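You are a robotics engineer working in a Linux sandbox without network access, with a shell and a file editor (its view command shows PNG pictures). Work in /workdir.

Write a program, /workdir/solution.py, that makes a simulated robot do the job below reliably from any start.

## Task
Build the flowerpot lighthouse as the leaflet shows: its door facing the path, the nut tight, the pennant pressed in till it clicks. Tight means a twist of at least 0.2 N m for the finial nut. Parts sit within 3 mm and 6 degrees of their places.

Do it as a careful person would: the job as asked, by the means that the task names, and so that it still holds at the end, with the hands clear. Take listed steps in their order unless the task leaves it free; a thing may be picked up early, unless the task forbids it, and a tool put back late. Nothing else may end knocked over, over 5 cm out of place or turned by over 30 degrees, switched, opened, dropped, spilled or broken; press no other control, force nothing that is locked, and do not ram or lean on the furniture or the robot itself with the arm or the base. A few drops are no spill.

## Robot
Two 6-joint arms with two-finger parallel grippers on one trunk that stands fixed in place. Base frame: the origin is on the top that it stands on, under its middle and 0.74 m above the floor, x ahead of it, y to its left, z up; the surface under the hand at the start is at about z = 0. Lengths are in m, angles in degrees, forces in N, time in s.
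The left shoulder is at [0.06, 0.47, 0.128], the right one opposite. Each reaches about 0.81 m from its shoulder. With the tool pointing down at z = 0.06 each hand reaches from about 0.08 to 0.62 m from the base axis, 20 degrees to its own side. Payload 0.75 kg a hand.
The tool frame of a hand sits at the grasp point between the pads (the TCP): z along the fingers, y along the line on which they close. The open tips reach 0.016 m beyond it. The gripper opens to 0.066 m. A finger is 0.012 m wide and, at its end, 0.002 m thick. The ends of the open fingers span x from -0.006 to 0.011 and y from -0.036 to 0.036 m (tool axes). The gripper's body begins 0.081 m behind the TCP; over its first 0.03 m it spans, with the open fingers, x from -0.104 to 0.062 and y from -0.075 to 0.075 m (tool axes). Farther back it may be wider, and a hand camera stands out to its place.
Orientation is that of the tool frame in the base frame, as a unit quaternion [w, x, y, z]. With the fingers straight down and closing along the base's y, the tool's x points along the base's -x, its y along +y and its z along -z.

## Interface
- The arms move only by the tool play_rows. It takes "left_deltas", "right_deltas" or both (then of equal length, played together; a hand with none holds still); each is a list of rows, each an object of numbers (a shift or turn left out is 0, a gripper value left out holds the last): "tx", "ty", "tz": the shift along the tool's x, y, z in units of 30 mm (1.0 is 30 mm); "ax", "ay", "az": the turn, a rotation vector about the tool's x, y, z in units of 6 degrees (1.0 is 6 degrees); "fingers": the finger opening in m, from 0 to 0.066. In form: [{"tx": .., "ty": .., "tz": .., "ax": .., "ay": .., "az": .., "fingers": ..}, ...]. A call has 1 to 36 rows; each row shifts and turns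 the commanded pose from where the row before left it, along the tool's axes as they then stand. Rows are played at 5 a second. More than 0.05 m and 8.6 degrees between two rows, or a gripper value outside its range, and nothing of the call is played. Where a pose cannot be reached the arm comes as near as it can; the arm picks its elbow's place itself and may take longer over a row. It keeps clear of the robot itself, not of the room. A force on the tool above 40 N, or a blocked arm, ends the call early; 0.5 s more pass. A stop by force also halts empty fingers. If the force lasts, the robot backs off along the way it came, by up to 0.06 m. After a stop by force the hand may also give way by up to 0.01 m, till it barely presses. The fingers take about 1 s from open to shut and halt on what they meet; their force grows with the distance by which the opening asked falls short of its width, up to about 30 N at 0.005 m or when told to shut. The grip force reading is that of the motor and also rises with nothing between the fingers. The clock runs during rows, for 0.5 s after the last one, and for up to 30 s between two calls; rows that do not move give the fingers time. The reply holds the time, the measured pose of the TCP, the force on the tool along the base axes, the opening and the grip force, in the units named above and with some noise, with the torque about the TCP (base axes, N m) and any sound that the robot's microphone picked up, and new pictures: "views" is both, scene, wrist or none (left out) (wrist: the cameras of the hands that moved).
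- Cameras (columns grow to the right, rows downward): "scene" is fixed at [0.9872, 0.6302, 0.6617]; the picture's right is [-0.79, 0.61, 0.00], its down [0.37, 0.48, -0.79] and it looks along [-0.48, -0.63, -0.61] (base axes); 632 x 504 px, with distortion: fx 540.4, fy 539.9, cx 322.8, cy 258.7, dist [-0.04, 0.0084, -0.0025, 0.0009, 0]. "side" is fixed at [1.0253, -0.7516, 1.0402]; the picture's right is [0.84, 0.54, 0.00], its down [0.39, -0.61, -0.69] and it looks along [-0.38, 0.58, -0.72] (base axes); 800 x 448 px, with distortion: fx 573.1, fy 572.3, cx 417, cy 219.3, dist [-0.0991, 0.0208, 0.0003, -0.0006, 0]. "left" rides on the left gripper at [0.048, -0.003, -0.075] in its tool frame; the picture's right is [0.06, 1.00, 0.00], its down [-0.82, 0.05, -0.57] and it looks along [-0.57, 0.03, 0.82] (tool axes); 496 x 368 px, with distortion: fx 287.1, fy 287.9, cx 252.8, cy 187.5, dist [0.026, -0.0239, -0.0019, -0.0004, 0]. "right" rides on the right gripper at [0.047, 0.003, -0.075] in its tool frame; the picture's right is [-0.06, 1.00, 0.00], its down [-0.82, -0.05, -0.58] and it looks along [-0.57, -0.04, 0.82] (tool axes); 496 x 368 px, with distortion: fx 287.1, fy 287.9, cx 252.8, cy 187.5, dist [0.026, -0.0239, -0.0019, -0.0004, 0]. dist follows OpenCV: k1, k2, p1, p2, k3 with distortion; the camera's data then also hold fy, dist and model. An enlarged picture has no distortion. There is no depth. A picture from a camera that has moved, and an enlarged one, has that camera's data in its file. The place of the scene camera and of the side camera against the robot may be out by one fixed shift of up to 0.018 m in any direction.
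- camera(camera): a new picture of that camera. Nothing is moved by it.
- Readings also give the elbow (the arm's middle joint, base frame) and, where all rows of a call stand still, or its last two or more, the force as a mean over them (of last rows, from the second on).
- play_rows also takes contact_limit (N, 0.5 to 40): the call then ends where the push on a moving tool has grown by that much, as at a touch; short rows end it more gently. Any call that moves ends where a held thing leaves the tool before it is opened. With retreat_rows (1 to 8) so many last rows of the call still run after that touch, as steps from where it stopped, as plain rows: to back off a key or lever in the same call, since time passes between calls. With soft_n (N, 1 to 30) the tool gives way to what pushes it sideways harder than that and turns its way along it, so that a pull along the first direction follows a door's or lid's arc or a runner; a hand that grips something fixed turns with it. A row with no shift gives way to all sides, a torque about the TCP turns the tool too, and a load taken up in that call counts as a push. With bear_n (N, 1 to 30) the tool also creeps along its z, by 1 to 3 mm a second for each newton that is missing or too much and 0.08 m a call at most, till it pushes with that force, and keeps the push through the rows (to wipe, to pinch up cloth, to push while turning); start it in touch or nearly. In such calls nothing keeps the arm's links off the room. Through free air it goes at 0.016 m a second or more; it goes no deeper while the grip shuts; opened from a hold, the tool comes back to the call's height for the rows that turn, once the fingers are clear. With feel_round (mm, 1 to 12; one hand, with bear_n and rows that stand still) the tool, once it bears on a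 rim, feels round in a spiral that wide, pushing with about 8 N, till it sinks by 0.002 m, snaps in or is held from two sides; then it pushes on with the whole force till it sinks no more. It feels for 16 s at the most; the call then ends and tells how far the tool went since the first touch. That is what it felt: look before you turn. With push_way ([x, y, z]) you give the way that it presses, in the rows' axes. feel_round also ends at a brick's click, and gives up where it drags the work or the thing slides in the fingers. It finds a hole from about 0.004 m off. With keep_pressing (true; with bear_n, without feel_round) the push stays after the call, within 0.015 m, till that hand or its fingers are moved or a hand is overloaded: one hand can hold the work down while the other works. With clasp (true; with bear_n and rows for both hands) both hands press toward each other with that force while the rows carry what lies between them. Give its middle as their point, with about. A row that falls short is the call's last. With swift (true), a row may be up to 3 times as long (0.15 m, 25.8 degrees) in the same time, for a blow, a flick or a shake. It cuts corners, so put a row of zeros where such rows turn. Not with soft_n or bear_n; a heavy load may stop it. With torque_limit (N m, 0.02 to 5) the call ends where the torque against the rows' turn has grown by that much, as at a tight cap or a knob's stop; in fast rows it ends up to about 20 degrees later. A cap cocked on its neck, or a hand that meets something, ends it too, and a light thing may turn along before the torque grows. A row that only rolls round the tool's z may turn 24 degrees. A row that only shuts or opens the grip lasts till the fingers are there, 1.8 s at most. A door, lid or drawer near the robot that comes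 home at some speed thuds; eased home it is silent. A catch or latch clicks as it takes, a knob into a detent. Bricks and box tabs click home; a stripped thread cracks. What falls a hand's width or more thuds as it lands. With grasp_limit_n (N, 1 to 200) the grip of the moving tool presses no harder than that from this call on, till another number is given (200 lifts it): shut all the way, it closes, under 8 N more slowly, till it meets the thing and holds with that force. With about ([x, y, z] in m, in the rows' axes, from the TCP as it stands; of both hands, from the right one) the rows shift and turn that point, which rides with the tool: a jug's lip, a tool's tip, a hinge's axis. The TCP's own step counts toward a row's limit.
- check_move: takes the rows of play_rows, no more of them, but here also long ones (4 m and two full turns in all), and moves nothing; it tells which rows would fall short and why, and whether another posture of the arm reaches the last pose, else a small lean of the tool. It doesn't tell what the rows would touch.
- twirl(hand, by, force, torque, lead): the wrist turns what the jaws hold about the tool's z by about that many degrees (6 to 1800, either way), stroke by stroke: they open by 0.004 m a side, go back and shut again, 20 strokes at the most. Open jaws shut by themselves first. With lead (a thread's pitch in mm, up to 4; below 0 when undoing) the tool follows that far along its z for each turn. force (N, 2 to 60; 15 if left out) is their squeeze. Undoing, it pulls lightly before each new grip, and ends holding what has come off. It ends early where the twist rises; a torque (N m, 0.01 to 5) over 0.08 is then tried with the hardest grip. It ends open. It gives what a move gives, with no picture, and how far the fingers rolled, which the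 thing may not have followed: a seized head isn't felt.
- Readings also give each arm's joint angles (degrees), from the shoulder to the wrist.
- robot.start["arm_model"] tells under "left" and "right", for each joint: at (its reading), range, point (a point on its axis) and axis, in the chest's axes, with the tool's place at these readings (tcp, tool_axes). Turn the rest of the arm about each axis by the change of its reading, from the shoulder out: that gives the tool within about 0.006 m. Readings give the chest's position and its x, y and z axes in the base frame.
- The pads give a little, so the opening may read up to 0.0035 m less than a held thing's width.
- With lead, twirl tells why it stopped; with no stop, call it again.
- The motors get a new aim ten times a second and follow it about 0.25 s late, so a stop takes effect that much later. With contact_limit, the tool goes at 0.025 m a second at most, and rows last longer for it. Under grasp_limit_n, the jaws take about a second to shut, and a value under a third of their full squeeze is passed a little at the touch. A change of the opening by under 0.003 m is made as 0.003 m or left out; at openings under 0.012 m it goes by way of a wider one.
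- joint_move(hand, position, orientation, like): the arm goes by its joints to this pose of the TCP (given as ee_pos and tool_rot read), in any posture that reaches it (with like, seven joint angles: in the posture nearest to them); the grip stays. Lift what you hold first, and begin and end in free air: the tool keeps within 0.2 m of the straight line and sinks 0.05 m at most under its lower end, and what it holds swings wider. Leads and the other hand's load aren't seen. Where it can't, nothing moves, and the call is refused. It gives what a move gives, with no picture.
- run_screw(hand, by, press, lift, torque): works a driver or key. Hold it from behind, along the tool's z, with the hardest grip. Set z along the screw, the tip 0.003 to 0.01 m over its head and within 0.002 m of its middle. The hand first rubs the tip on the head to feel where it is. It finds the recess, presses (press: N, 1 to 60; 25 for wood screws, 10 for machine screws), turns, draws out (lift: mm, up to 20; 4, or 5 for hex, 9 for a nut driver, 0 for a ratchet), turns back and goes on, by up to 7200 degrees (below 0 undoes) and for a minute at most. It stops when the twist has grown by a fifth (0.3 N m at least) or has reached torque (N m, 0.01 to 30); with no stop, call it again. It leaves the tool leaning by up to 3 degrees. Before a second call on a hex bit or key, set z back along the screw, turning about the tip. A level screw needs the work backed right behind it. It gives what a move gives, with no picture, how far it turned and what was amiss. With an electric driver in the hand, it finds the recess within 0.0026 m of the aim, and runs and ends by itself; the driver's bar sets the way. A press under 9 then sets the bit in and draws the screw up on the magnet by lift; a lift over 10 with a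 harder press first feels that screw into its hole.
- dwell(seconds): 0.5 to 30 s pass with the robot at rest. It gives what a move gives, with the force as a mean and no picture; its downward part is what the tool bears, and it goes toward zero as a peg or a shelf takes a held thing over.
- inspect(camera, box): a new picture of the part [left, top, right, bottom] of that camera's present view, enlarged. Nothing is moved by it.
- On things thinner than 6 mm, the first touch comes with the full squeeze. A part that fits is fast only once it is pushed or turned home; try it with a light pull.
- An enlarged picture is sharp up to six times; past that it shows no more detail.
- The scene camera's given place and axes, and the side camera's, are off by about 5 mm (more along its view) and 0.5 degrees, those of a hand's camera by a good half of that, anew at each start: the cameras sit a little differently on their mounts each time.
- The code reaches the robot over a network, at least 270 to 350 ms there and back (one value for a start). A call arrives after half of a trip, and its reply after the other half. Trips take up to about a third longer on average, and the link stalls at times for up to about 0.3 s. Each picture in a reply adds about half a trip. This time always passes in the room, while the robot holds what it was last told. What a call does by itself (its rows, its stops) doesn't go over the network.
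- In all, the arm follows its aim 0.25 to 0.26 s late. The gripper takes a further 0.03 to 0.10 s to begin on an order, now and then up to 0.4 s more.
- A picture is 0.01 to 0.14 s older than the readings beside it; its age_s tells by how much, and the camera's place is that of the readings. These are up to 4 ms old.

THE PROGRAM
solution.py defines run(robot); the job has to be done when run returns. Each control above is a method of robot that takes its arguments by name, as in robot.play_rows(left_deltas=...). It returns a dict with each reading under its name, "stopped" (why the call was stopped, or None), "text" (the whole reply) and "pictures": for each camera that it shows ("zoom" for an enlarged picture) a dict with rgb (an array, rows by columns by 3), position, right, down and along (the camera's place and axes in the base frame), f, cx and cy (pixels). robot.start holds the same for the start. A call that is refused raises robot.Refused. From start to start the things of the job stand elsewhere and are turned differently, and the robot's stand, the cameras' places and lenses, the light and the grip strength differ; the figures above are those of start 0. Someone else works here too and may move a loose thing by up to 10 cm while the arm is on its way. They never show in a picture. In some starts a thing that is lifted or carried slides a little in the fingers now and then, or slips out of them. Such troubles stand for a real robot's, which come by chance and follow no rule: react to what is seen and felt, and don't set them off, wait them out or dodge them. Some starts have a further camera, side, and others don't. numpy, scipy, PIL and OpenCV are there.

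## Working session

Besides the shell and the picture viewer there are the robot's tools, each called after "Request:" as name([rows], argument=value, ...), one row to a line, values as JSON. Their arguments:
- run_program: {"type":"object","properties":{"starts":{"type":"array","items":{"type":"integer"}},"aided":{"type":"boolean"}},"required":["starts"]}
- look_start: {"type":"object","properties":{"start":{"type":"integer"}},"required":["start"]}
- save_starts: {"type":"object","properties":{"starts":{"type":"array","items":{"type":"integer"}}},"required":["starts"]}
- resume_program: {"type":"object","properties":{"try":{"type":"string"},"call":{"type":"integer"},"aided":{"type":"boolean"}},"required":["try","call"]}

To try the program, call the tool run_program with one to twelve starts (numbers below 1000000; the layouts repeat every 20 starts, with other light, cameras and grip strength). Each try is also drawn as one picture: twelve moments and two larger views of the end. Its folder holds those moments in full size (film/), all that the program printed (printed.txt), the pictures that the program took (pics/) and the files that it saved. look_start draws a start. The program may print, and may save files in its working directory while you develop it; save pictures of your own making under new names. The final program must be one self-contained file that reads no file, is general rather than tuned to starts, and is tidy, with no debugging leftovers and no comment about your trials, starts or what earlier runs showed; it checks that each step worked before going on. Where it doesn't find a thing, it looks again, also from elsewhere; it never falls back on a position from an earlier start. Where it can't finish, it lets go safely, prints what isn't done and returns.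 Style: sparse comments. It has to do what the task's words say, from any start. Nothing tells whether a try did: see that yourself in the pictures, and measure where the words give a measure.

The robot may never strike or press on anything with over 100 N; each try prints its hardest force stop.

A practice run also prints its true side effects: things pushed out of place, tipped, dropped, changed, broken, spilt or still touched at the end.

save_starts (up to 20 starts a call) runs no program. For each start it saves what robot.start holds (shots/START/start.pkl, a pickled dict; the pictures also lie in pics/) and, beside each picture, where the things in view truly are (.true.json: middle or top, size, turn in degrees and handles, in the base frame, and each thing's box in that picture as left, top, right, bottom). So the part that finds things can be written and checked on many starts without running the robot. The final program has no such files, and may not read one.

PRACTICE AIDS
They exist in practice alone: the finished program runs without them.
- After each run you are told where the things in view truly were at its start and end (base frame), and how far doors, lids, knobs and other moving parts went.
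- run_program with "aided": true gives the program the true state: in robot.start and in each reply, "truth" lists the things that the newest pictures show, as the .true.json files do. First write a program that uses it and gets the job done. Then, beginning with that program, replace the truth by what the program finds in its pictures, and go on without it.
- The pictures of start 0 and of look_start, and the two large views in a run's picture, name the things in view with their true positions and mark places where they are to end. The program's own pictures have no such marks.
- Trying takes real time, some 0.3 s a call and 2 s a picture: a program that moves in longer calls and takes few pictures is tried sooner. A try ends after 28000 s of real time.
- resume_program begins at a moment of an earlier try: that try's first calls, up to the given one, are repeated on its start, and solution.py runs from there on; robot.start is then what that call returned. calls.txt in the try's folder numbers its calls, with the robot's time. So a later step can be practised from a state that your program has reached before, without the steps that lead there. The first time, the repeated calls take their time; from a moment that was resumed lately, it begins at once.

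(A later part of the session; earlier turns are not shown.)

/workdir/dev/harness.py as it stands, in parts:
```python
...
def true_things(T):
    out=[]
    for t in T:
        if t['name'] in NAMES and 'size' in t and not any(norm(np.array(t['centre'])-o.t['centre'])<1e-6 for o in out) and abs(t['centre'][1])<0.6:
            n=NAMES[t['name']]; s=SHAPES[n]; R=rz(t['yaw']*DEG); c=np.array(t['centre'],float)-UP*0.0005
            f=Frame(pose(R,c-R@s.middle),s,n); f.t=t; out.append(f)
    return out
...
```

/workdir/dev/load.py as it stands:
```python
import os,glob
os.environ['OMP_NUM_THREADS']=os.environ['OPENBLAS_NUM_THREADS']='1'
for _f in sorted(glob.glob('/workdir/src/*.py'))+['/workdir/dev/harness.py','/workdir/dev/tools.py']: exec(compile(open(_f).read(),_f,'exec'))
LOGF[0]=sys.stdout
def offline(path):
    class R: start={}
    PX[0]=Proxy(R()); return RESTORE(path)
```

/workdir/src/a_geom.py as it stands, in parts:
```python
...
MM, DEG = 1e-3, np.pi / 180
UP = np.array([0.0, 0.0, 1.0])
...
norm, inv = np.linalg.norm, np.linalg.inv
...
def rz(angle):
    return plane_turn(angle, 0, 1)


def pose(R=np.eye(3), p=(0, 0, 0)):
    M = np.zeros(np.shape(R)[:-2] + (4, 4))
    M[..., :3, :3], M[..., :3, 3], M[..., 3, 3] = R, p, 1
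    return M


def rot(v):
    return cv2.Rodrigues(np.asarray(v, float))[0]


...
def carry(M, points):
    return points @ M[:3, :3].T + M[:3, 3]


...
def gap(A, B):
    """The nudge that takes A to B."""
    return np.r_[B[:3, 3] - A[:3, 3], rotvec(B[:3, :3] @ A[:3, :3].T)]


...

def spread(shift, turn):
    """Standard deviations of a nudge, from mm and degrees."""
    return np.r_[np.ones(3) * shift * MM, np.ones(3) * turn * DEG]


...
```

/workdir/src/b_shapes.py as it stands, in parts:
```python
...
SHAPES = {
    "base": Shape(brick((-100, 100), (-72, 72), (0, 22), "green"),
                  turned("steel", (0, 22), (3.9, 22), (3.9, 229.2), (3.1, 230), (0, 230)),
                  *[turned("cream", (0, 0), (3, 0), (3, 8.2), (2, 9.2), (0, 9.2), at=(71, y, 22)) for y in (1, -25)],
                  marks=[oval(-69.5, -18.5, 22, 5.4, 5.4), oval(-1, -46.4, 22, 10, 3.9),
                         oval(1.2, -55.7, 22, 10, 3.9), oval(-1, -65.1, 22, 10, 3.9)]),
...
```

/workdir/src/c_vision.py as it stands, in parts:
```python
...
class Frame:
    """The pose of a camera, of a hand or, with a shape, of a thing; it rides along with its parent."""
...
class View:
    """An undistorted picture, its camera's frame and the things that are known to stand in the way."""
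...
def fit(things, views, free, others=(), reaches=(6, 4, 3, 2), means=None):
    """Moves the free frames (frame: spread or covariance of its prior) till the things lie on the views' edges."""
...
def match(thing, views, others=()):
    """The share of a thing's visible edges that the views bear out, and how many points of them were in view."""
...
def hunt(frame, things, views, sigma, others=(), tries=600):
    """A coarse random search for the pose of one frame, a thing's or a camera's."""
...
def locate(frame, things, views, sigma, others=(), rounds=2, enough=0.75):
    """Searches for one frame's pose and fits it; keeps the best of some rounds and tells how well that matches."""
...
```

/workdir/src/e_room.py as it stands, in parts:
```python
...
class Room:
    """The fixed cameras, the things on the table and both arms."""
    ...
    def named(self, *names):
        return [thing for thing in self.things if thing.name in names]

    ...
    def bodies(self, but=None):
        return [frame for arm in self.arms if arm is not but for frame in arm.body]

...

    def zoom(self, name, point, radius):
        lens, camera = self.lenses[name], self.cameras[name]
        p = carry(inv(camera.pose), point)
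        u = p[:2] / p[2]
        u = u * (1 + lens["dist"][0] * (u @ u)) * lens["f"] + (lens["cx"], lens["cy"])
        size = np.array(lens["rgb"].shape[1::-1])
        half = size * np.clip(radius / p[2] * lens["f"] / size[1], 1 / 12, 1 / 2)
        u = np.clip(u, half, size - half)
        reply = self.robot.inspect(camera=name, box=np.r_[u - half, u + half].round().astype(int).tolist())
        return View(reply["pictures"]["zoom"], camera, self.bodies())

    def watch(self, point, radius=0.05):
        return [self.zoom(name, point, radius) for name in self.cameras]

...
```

View /tmp/m.png

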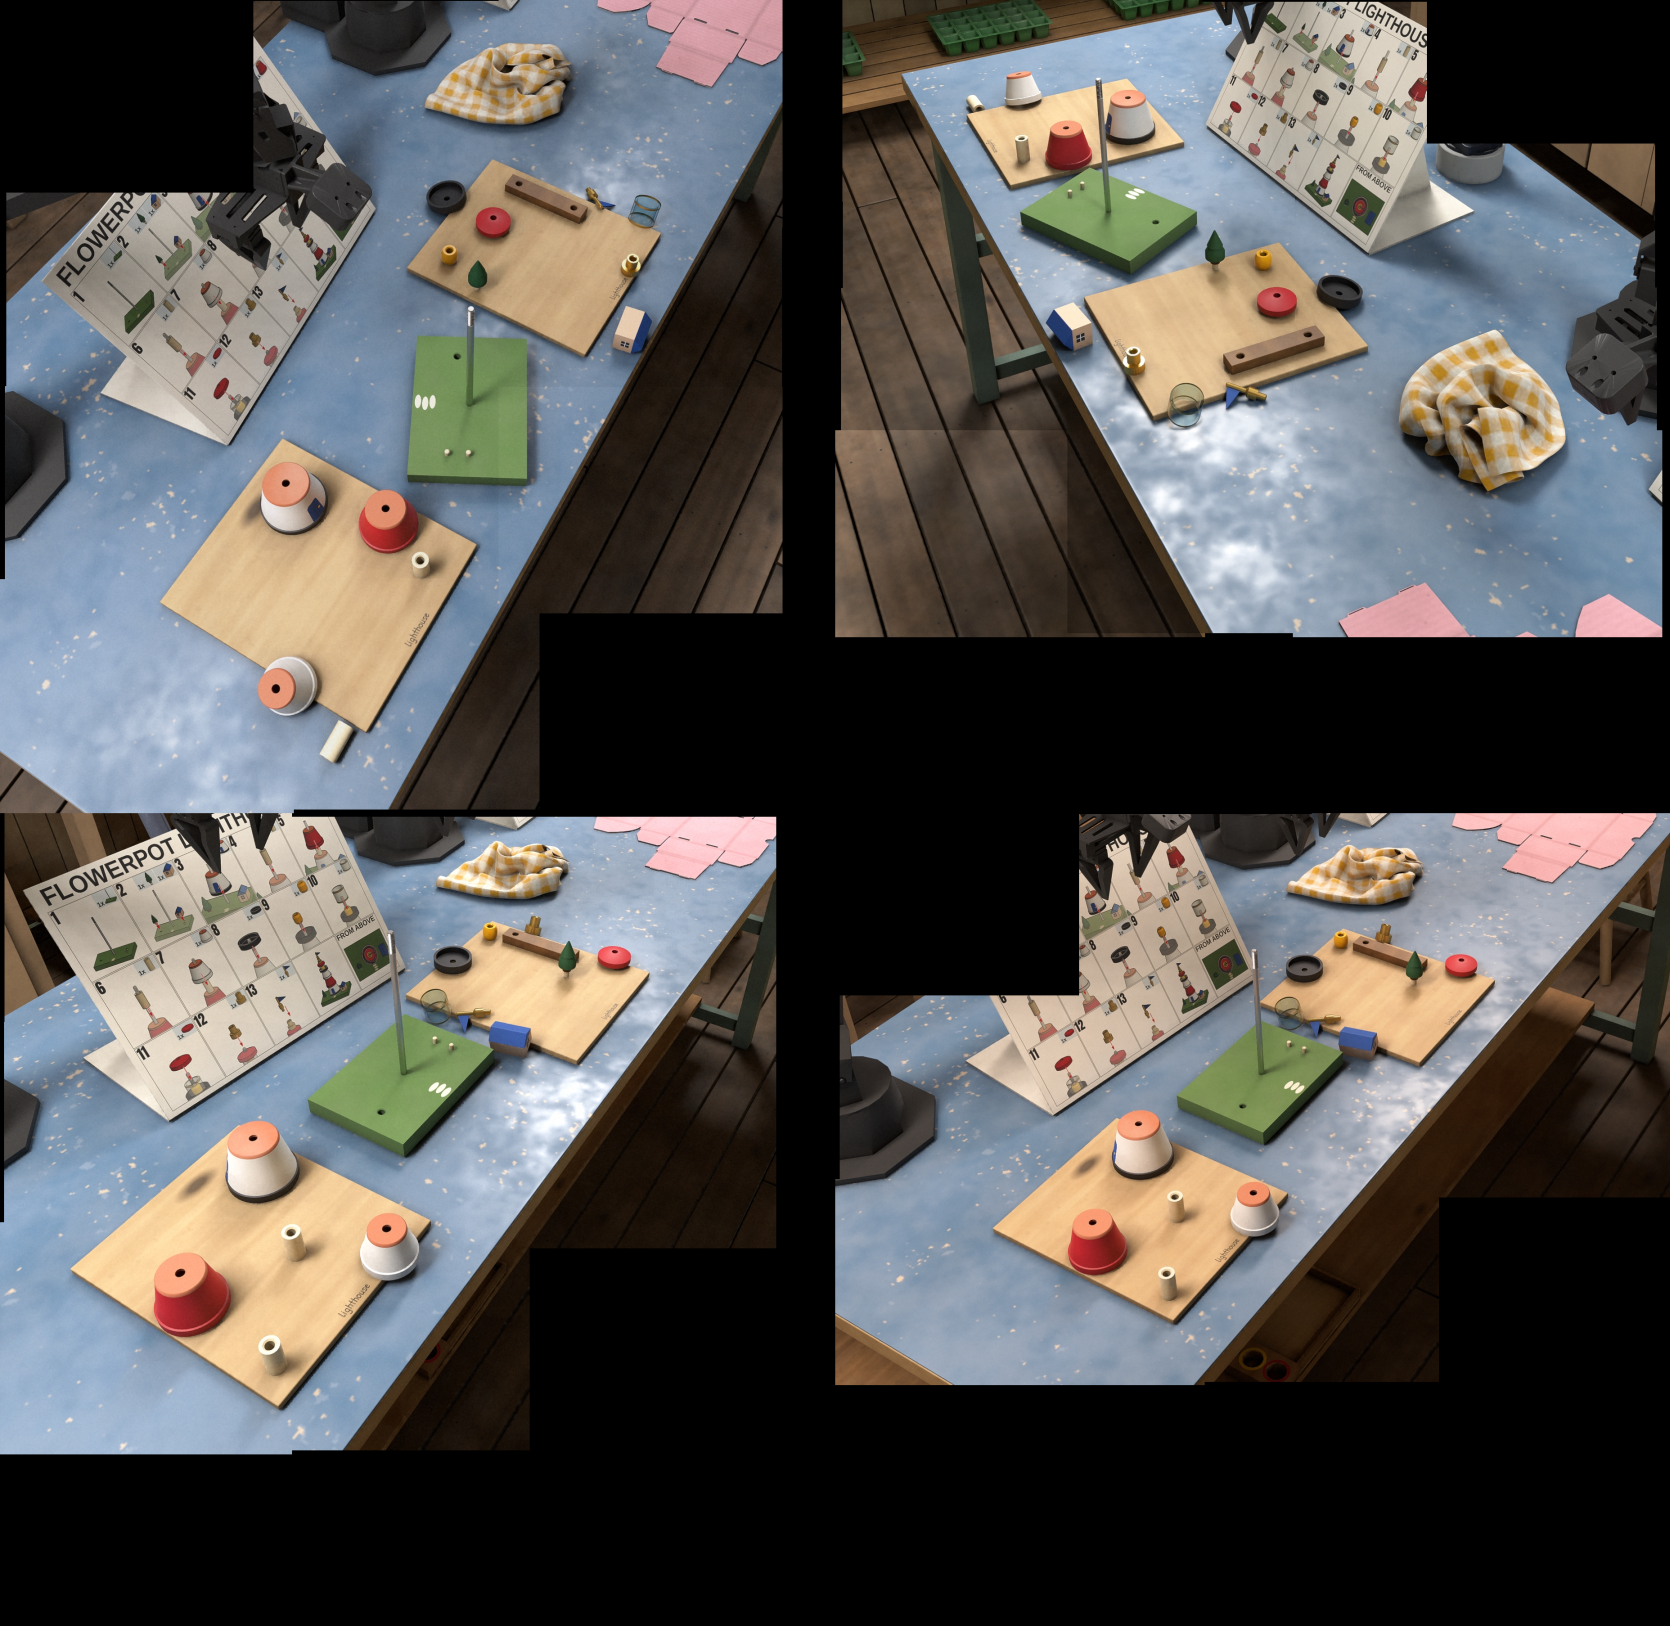

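```bash
cd /workdir; python3 - <<'EOF'
s=open('src/e_room.py').read()
old=s[s.index("    def zoom(self, name, point, radius):"):s.index("    def watch(self")]
new='''    def pixels(self, name, points):
        """Where points lie in a fixed camera's own picture, and how far away they are."""
        lens, p = self.lenses[name], carry(inv(self.cameras[name].pose), points)
        u = p[..., :2] / p[..., 2:]
        bulge = 1 + lens["dist"][0] * np.sum(u * u, -1, keepdims=True)
        return u * bulge * lens["f"] + (lens["cx"], lens["cy"]), p[..., 2]

    def enlarge(self, name, centre, share):
        size = np.array(self.lenses[name]["rgb"].shape[1::-1])
        half = size * share / 2
        centre = np.clip(centre, half, size - half)
        box = np.r_[centre - half, centre + half].round().astype(int).tolist()
        return self.robot.inspect(camera=name, box=box)["pictures"]["zoom"]

    def zoom(self, name, point, radius):
        lens, (centre, distance) = self.lenses[name], self.pixels(name, point)
        share = np.clip(2 * radius / distance * lens["f"] / len(lens["rgb"]), 1 / 6, 1)
        return View(self.enlarge(name, centre, share), self.cameras[name], self.bodies())

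    def panorama(self, name):
        """The whole work area, stitched from enlarged pictures."""
        whole = View(self.robot.camera(camera=name)["pictures"][name], self.cameras[name])
        area = grid((0.22, 0.74), (-0.52, 0.53), 0.02)
        u, distance = self.pixels(name, np.vstack([area, area + UP * 0.06]))
        u = u[((u > 0) & (u < whole.size)).all(1)]
        scale = np.clip(np.median(distance) / whole.f[0] / (0.6 * MM), 2, 5)
        low, span = u.min(0), np.ptp(u, axis=0)
        count = np.ceil(span * scale / whole.size / 0.95).astype(int)
        f, c = whole.f[0] * scale, (whole.c - low + 15) * scale

        def pasted(rgb, own_f, own_c):
            shape = ((span + 30) * scale).astype(int).tolist()
            return cv2.warpAffine(rgb, np.c_[np.diag(f / own_f), c - f / own_f * own_c], shape)

        rgb = pasted(whole.rgb, whole.f, whole.c)
        for k in np.ndindex(*count):
            centre = low + (np.array(k) + 0.5) / count * span
            if (np.abs(u - centre) < span / count / 2).all(1).sum() > 8:
                tile = View(self.enlarge(name, centre, 1 / scale), None)
                new = pasted(np.dstack([tile.rgb, np.full(tile.size[::-1], 255, np.uint8)]), tile.f, tile.c)
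                inside = new[..., 3] == 255
                gain = np.median((rgb[inside][::9, 1] + 1.0) / (new[inside][::9, 1] + 1.0))
                rgb[inside] = np.minimum(new[inside][:, :3] * gain, 255)
        return View({"rgb": rgb, "f": f, "cx": c[0], "cy": c[1]}, self.cameras[name], self.bodies())

'''
open('src/e_room.py','w').write(s.replace(old,new))
s=open('src/a_geom.py').read()
s=s.replace('''def spread(shift''','''def grid(xs, ys, step, z=0):
    return np.array([(x, y, z) for x in np.arange(*xs, step) for y in np.arange(*ys, step)])


def spread(shift''')
open('src/a_geom.py','w').write(s)
EOF
cat > dev/data.py <<'EOF'
def data(s): return pickle.load(open(glob.glob(f'/workdir/runs/0[23][90]_start{s}/data.pkl')[0],'rb'))
class Fake:
    """Replays gathered tiles: an enlarged picture is the stored tile nearest to the box."""
    def __init__(s,D): s.D=D; s.start=D['start']
    def camera(s,camera): return {'pictures':{camera:s.start['pictures'][camera]}}
    def inspect(s,camera,box):
        L=s.start['pictures'][camera]; u=(np.reshape(box,(2,2)).mean(0)-(L['cx'],L['cy']))/L['f']; u=u/(1+L['dist'][0]*u@u)
        size=np.array(L['rgb'].shape[1::-1])
        return {'pictures':{'zoom':min((p for p,_ in s.D['tiles'][camera]),key=lambda p:norm((size/2-(p['cx'],p['cy']))/p['f']-u))}}
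def all_truth(D):
    return list(D['start']['truth'])+[t for n in D['tiles'] for _,tr in D['tiles'][n] for t in tr or []]
def reference(s):
    """Room with reference poses (true frame) and the panoramas."""
    D=data(s); room=Room(Fake(D)); R=pickle.load(open(f'/workdir/ref/{s}.pkl','rb'))
    for n,M in R['cams'].items(): room.cameras[n].pose=M
    room.things=[Frame(M,SHAPES[n],n) for n,M in R['things']]
    return D,room,[room.panorama(n) for n in room.cameras]
EOF
mkdir -p ref; cat > dev/mkref.py <<'EOF'
exec(open('/workdir/dev/load.py').read()); exec(open('/workdir/dev/data.py').read())
for s in map(int,sys.argv[1:]):
    t0=time.time(); D=data(s); room=Room(Fake(D)); views=[room.panorama(n) for n in room.cameras]; t1=time.time()-t0
    th=room.things=true_things(all_truth(D))
    for t in room.named('board'): t.pose=pose(t.pose[:3,:3],t.pose[:3,3]*[1,1,0])
    big=room.named('base','board'); up=[t for t in th if t.t['tilt']==0 and t.name not in('tube','board','base','leaflet')]
    m0={c:c.pose for c in room.cameras.values()}|{t:t.pose for t in th}
    sc=[locate(v.camera,big+up,[v],spread(10,0.4),rounds=6,enough=0.6) for v in views]
    fr={c:spread(15,0.6) for c in room.cameras.values()}|{t:np.r_[[1*MM]*2,.3*MM,1e-4,1e-4,1*DEG] for t in big+up}
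    fit(big+up,views,fr,means=m0); fit(big+up,views,fr,means=m0)
    for t in th:
        if t.t['tilt']>0:
            best=None; cen=np.array(t.t['centre'])
            for a in np.arange(0,360,30)*DEG:
              for sp in ((0,) if t.name not in('pennant','hut') else (90,-90,0) if t.name=='hut' else (90,-90)):
                R=rot(np.array([np.cos(a),np.sin(a),0])*t.t['tilt']*DEG)@rz(t.t['yaw']*DEG if sp==0 else a+(sp+90)*DEG if t.name=='pennant' else a+sp*DEG)
                t.pose=pose(R,cen-R@t.shape.middle); hunt(t,[t],views,spread(1.5,8),th,200); fit([t],views,{t:spread(1.5,8)},th); c=match(t,views,th)[0]
                if best is None or c>best[0]: best=c,t.pose
            t.pose=best[1]
    print(s,'%.1f %.0fs'%(t1,time.time()-t0),np.round(sc,2),[gap(m0[c],c.pose)[:3]/MM for c in room.cameras.values()],' '.join('%s %.2f'%(t.name,match(t,views,th)[0]) for t in th),flush=True)
    pickle.dump(dict(cams={n:c.pose for n,c in room.cameras.items()},things=[(t.name,t.pose) for t in th]),open(f'/workdir/ref/{s}.pkl','wb'))
EOF
(python3 dev/mkref.py 0 1 2 3 4 5 6 7 8 9 > /tmp/a.txt 2>&1 &  python3 dev/mkref.py 10 11 12 13 14 15 16 17 18 19 > /tmp/b.txt 2>&1; wait); cat /tmp/a.txt /tmp/b.txt | sed 's/array//g; s/  */ /g; s/ 0\./ ./g'
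```

```text
0 1.1 6s [0.74 .71] [([ 3.21, 5.02, -5.75]), ([ -2.28, 2.3 , -13.5 ])] base .82 large .77 medium .74 small .71 spacer .74 spacer .72 saucer .81 bead .76 tube .73 roof .84 hut .78 tree .74 nut .76 pennant .76 board .87
1 1.1 4s [0.71 .69] [([-3.52, -0.33, -5.04]), ([-0.85, -0.03, -9.17])] base .82 large .77 medium .76 small .76 spacer .70 spacer .68 saucer .80 bead .73 tube .76 roof .87 hut .83 tree .69 nut .68 pennant .76 board .80
2 1.0 5s [0.67 .7 ] [([-2.42, -2.2 , -6.02]), ([ 2.62, 1.48, -4.34])] base .82 large .76 medium .74 small .74 spacer .81 spacer .68 saucer .79 bead .69 tube .74 roof .89 hut .79 tree .71 nut .80 pennant .77 board .83
3 1.1 6s [0.7 .74] [([ -7.06, 6.35, -18.17]), ([-0.51, -4.67, -7.7 ])] base .81 large .79 medium .73 small .81 spacer .74 spacer .73 saucer .82 bead .74 tube .74 roof .89 hut .81 tree .74 nut .76 pennant .78
4 .9 6s [0.72 .68] [([-3.66, -2.61, -5.51]), ([ 4.08, -2.29, -4.55])] base .82 large .79 medium .76 small .77 spacer .72 spacer .73 saucer .79 bead .73 tube .76 roof .89 hut .79 tree .73 nut .77 pennant .78 board .86
5 1.1 5s [0.7 .71] [([1.19, 7.56, .02]), ([ .88, -2.91, -4.02])] base .83 large .75 medium .76 small .71 spacer .72 spacer .73 saucer .78 bead .68 tube .80 roof .85 hut .74 tree .76 nut .77 pennant .76 board .85
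6 .9 5s [0.74 .69] [([ 5.79, -1.63, -13.41]), ([ 1.98, .87, -13.41])] base .80 large .77 medium .77 small .72 spacer .73 spacer .75 saucer .79 bead .72 tube .66 roof .88 hut .78 tree .74 nut .84 pennant .77 board .83
7 .8 5s [0.69 .75] [([ -1.33, -8.81, -10.67]), ([ 3.46, .01, -9.85])] base .83 large .79 medium .77 small .77 spacer .78 spacer .74 saucer .78 bead .72 tube .78 roof .86 hut .80 tree .70 nut .75 pennant .77 board .79
8 1.0 5s [0.71 .7 ] [([-4.67, -9.64, -9.68]), ([ -2.06, -0.67, -13.1 ])] base .83 large .78 medium .81 small .74 spacer .69 spacer .79 saucer .79 bead .74 tube .65 roof .89 hut .75 tree .78 nut .82 pennant .78 board .87
9 1.0 5s [0.75 .68] [([-0.55, -3.46, -6.55]), ([ 2.94, -3.46, -8.5 ])] base .84 large .78 medium .76 small .73 spacer .72 spacer .69 saucer .81 bead .73 tube .77 roof .90 hut .78 tree .77 nut .76 pennant .77 board .84
10 1.1 5s [0.75 .72] [([ -0.61, -5.55, -17.38]), ([ -1.42, 4.44, -11.42])] base .84 large .80 medium .77 small .75 spacer .75 spacer .84 saucer .85 bead .81 tube .77 roof .91 hut .80 tree .78 nut .83 pennant .80 board .84
11 .8 6s [0.71 .71] [([ 2.01, 2.7 , -12.8 ]), ([ 8.07, -3.29, .97])] base .82 large .82 medium .79 small .71 spacer .66 spacer .68 saucer .79 bead .71 tube .70 roof .89 hut .79 tree .78 nut .64 pennant .62 board .84
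12 .9 4s [0.71 .69] [([-1.8 , -7.8 , -5.56]), ([-0.28, -2.29, -9.45])] base .82 large .79 medium .75 small .68 spacer .73 spacer .73 saucer .81 bead .75 tube .65 roof .88 hut .74 tree .72 nut .77 pennant .70
13 1.0 5s [0.71 .75] [([ 8.53, 14.56, -7.05]), ([ .39, 2.99, -10.16])] base .83 large .80 medium .77 small .75 spacer .73 spacer .74 saucer .81 bead .76 tube .74 roof .89 hut .83 tree .76 nut .79 pennant .79
14 .9 4s [0.7 .7] [([-5.44, 6.09, -3.1 ]), ([ -3.55, -1.56, -11.41])] base .82 large .77 medium .73 small .75 spacer .70 spacer .68 saucer .78 bead .74 tube .67 roof .86 hut .77 tree .75 nut .78 pennant .76 board .84
15 .8 6s [0.76 .71] [([ 5.49, 2.39, -9.15]), ([ 1.39, -0.48, -9.95])] base .84 large .77 medium .77 small .72 spacer .77 spacer .73 saucer .81 bead .72 tube .77 roof .90 hut .81 tree .75 nut .83 pennant .79 board .86
16 .8 4s [0.71 .72] [([ .48, -0.87, -15.48]), ([ 3.5 , -2.16, -6.98])] base .84 large .83 medium .78 small .71 spacer .70 spacer .83 saucer .76 bead .77 tube .77 roof .89 hut .72 tree .74 nut .78 pennant .77 board .83
17 1.0 6s [0.69 .7 ] [([ 4.07, -4.47, -3.2 ]), ([ -3.07, -2.16, -11.06])] base .83 large .80 medium .75 small .75 spacer .73 spacer .77 saucer .82 bead .73 tube .75 roof .89 hut .78 tree .76 nut .82 pennant .76 board .89
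18 1.2 6s [0.7 .72] [([ .66, -5.08, -7.49]), ([ -4.61, -1.62, -10.9 ])] base .83 large .78 medium .77 small .70 spacer .79 spacer .76 saucer .82 bead .81 tube .80 roof .89 hut .78 tree .79 nut .81 pennant .77 board .77
19 1.2 5s [0.71 .71] [([ .61, 7.74, -5.39]), ([ -2.7 , 3.92, -11.4 ])] base .82 large .78 medium .75 small .72 spacer .69 spacer .64 saucer .79 bead .70 tube .74 roof .87 hut .84 tree .69 nut .74 pennant .80 board .87
```

```bash
cd /workdir; ls; wc -l src/*.py dev/*.py; cat build.sh
```

```text
__pycache__
build.sh
dev
l.sh
mont.py
pics
ref
runs
shots
solution.py
src
start0
v.sh
   274 src/a_geom.py
    77 src/b_shapes.py
   267 src/c_vision.py
   268 src/d_arm.py
   221 src/e_room.py
   105 src/g_plan.py
   122 src/h_job.py
    17 dev/data.py
    29 dev/dims0.py
    11 dev/e1.py
    32 dev/e10.py
    16 dev/e11.py
    13 dev/e2.py
    17 dev/e3.py
    17 dev/e4.py
    17 dev/e5.py
    33 dev/e6.py
    35 dev/e7.py
    37 dev/e8.py
    24 dev/e9.py
    29 dev/errfit.py
    71 dev/fitdims.py
    36 dev/gather.py
    37 dev/grip.py
    37 dev/grip2.py
    97 dev/harness.py
    44 dev/kin0.py
     7 dev/load.py
    21 dev/mkref.py
     3 dev/rec.py
    14 dev/steps.py
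    22 dev/tools.py
    18 dev/wristcal.py
  2068 total
#!/bin/bash
# build.sh dev/exp.py -> development build; build.sh -> final build
cd /workdir
if [ -n "$1" ]; then cat src/*.py dev/harness.py $1 > solution.py; else cat src/*.py | grep -v '# DEV$' > solution.py; fi
python3 -m py_compile solution.py && wc -l solution.py
```

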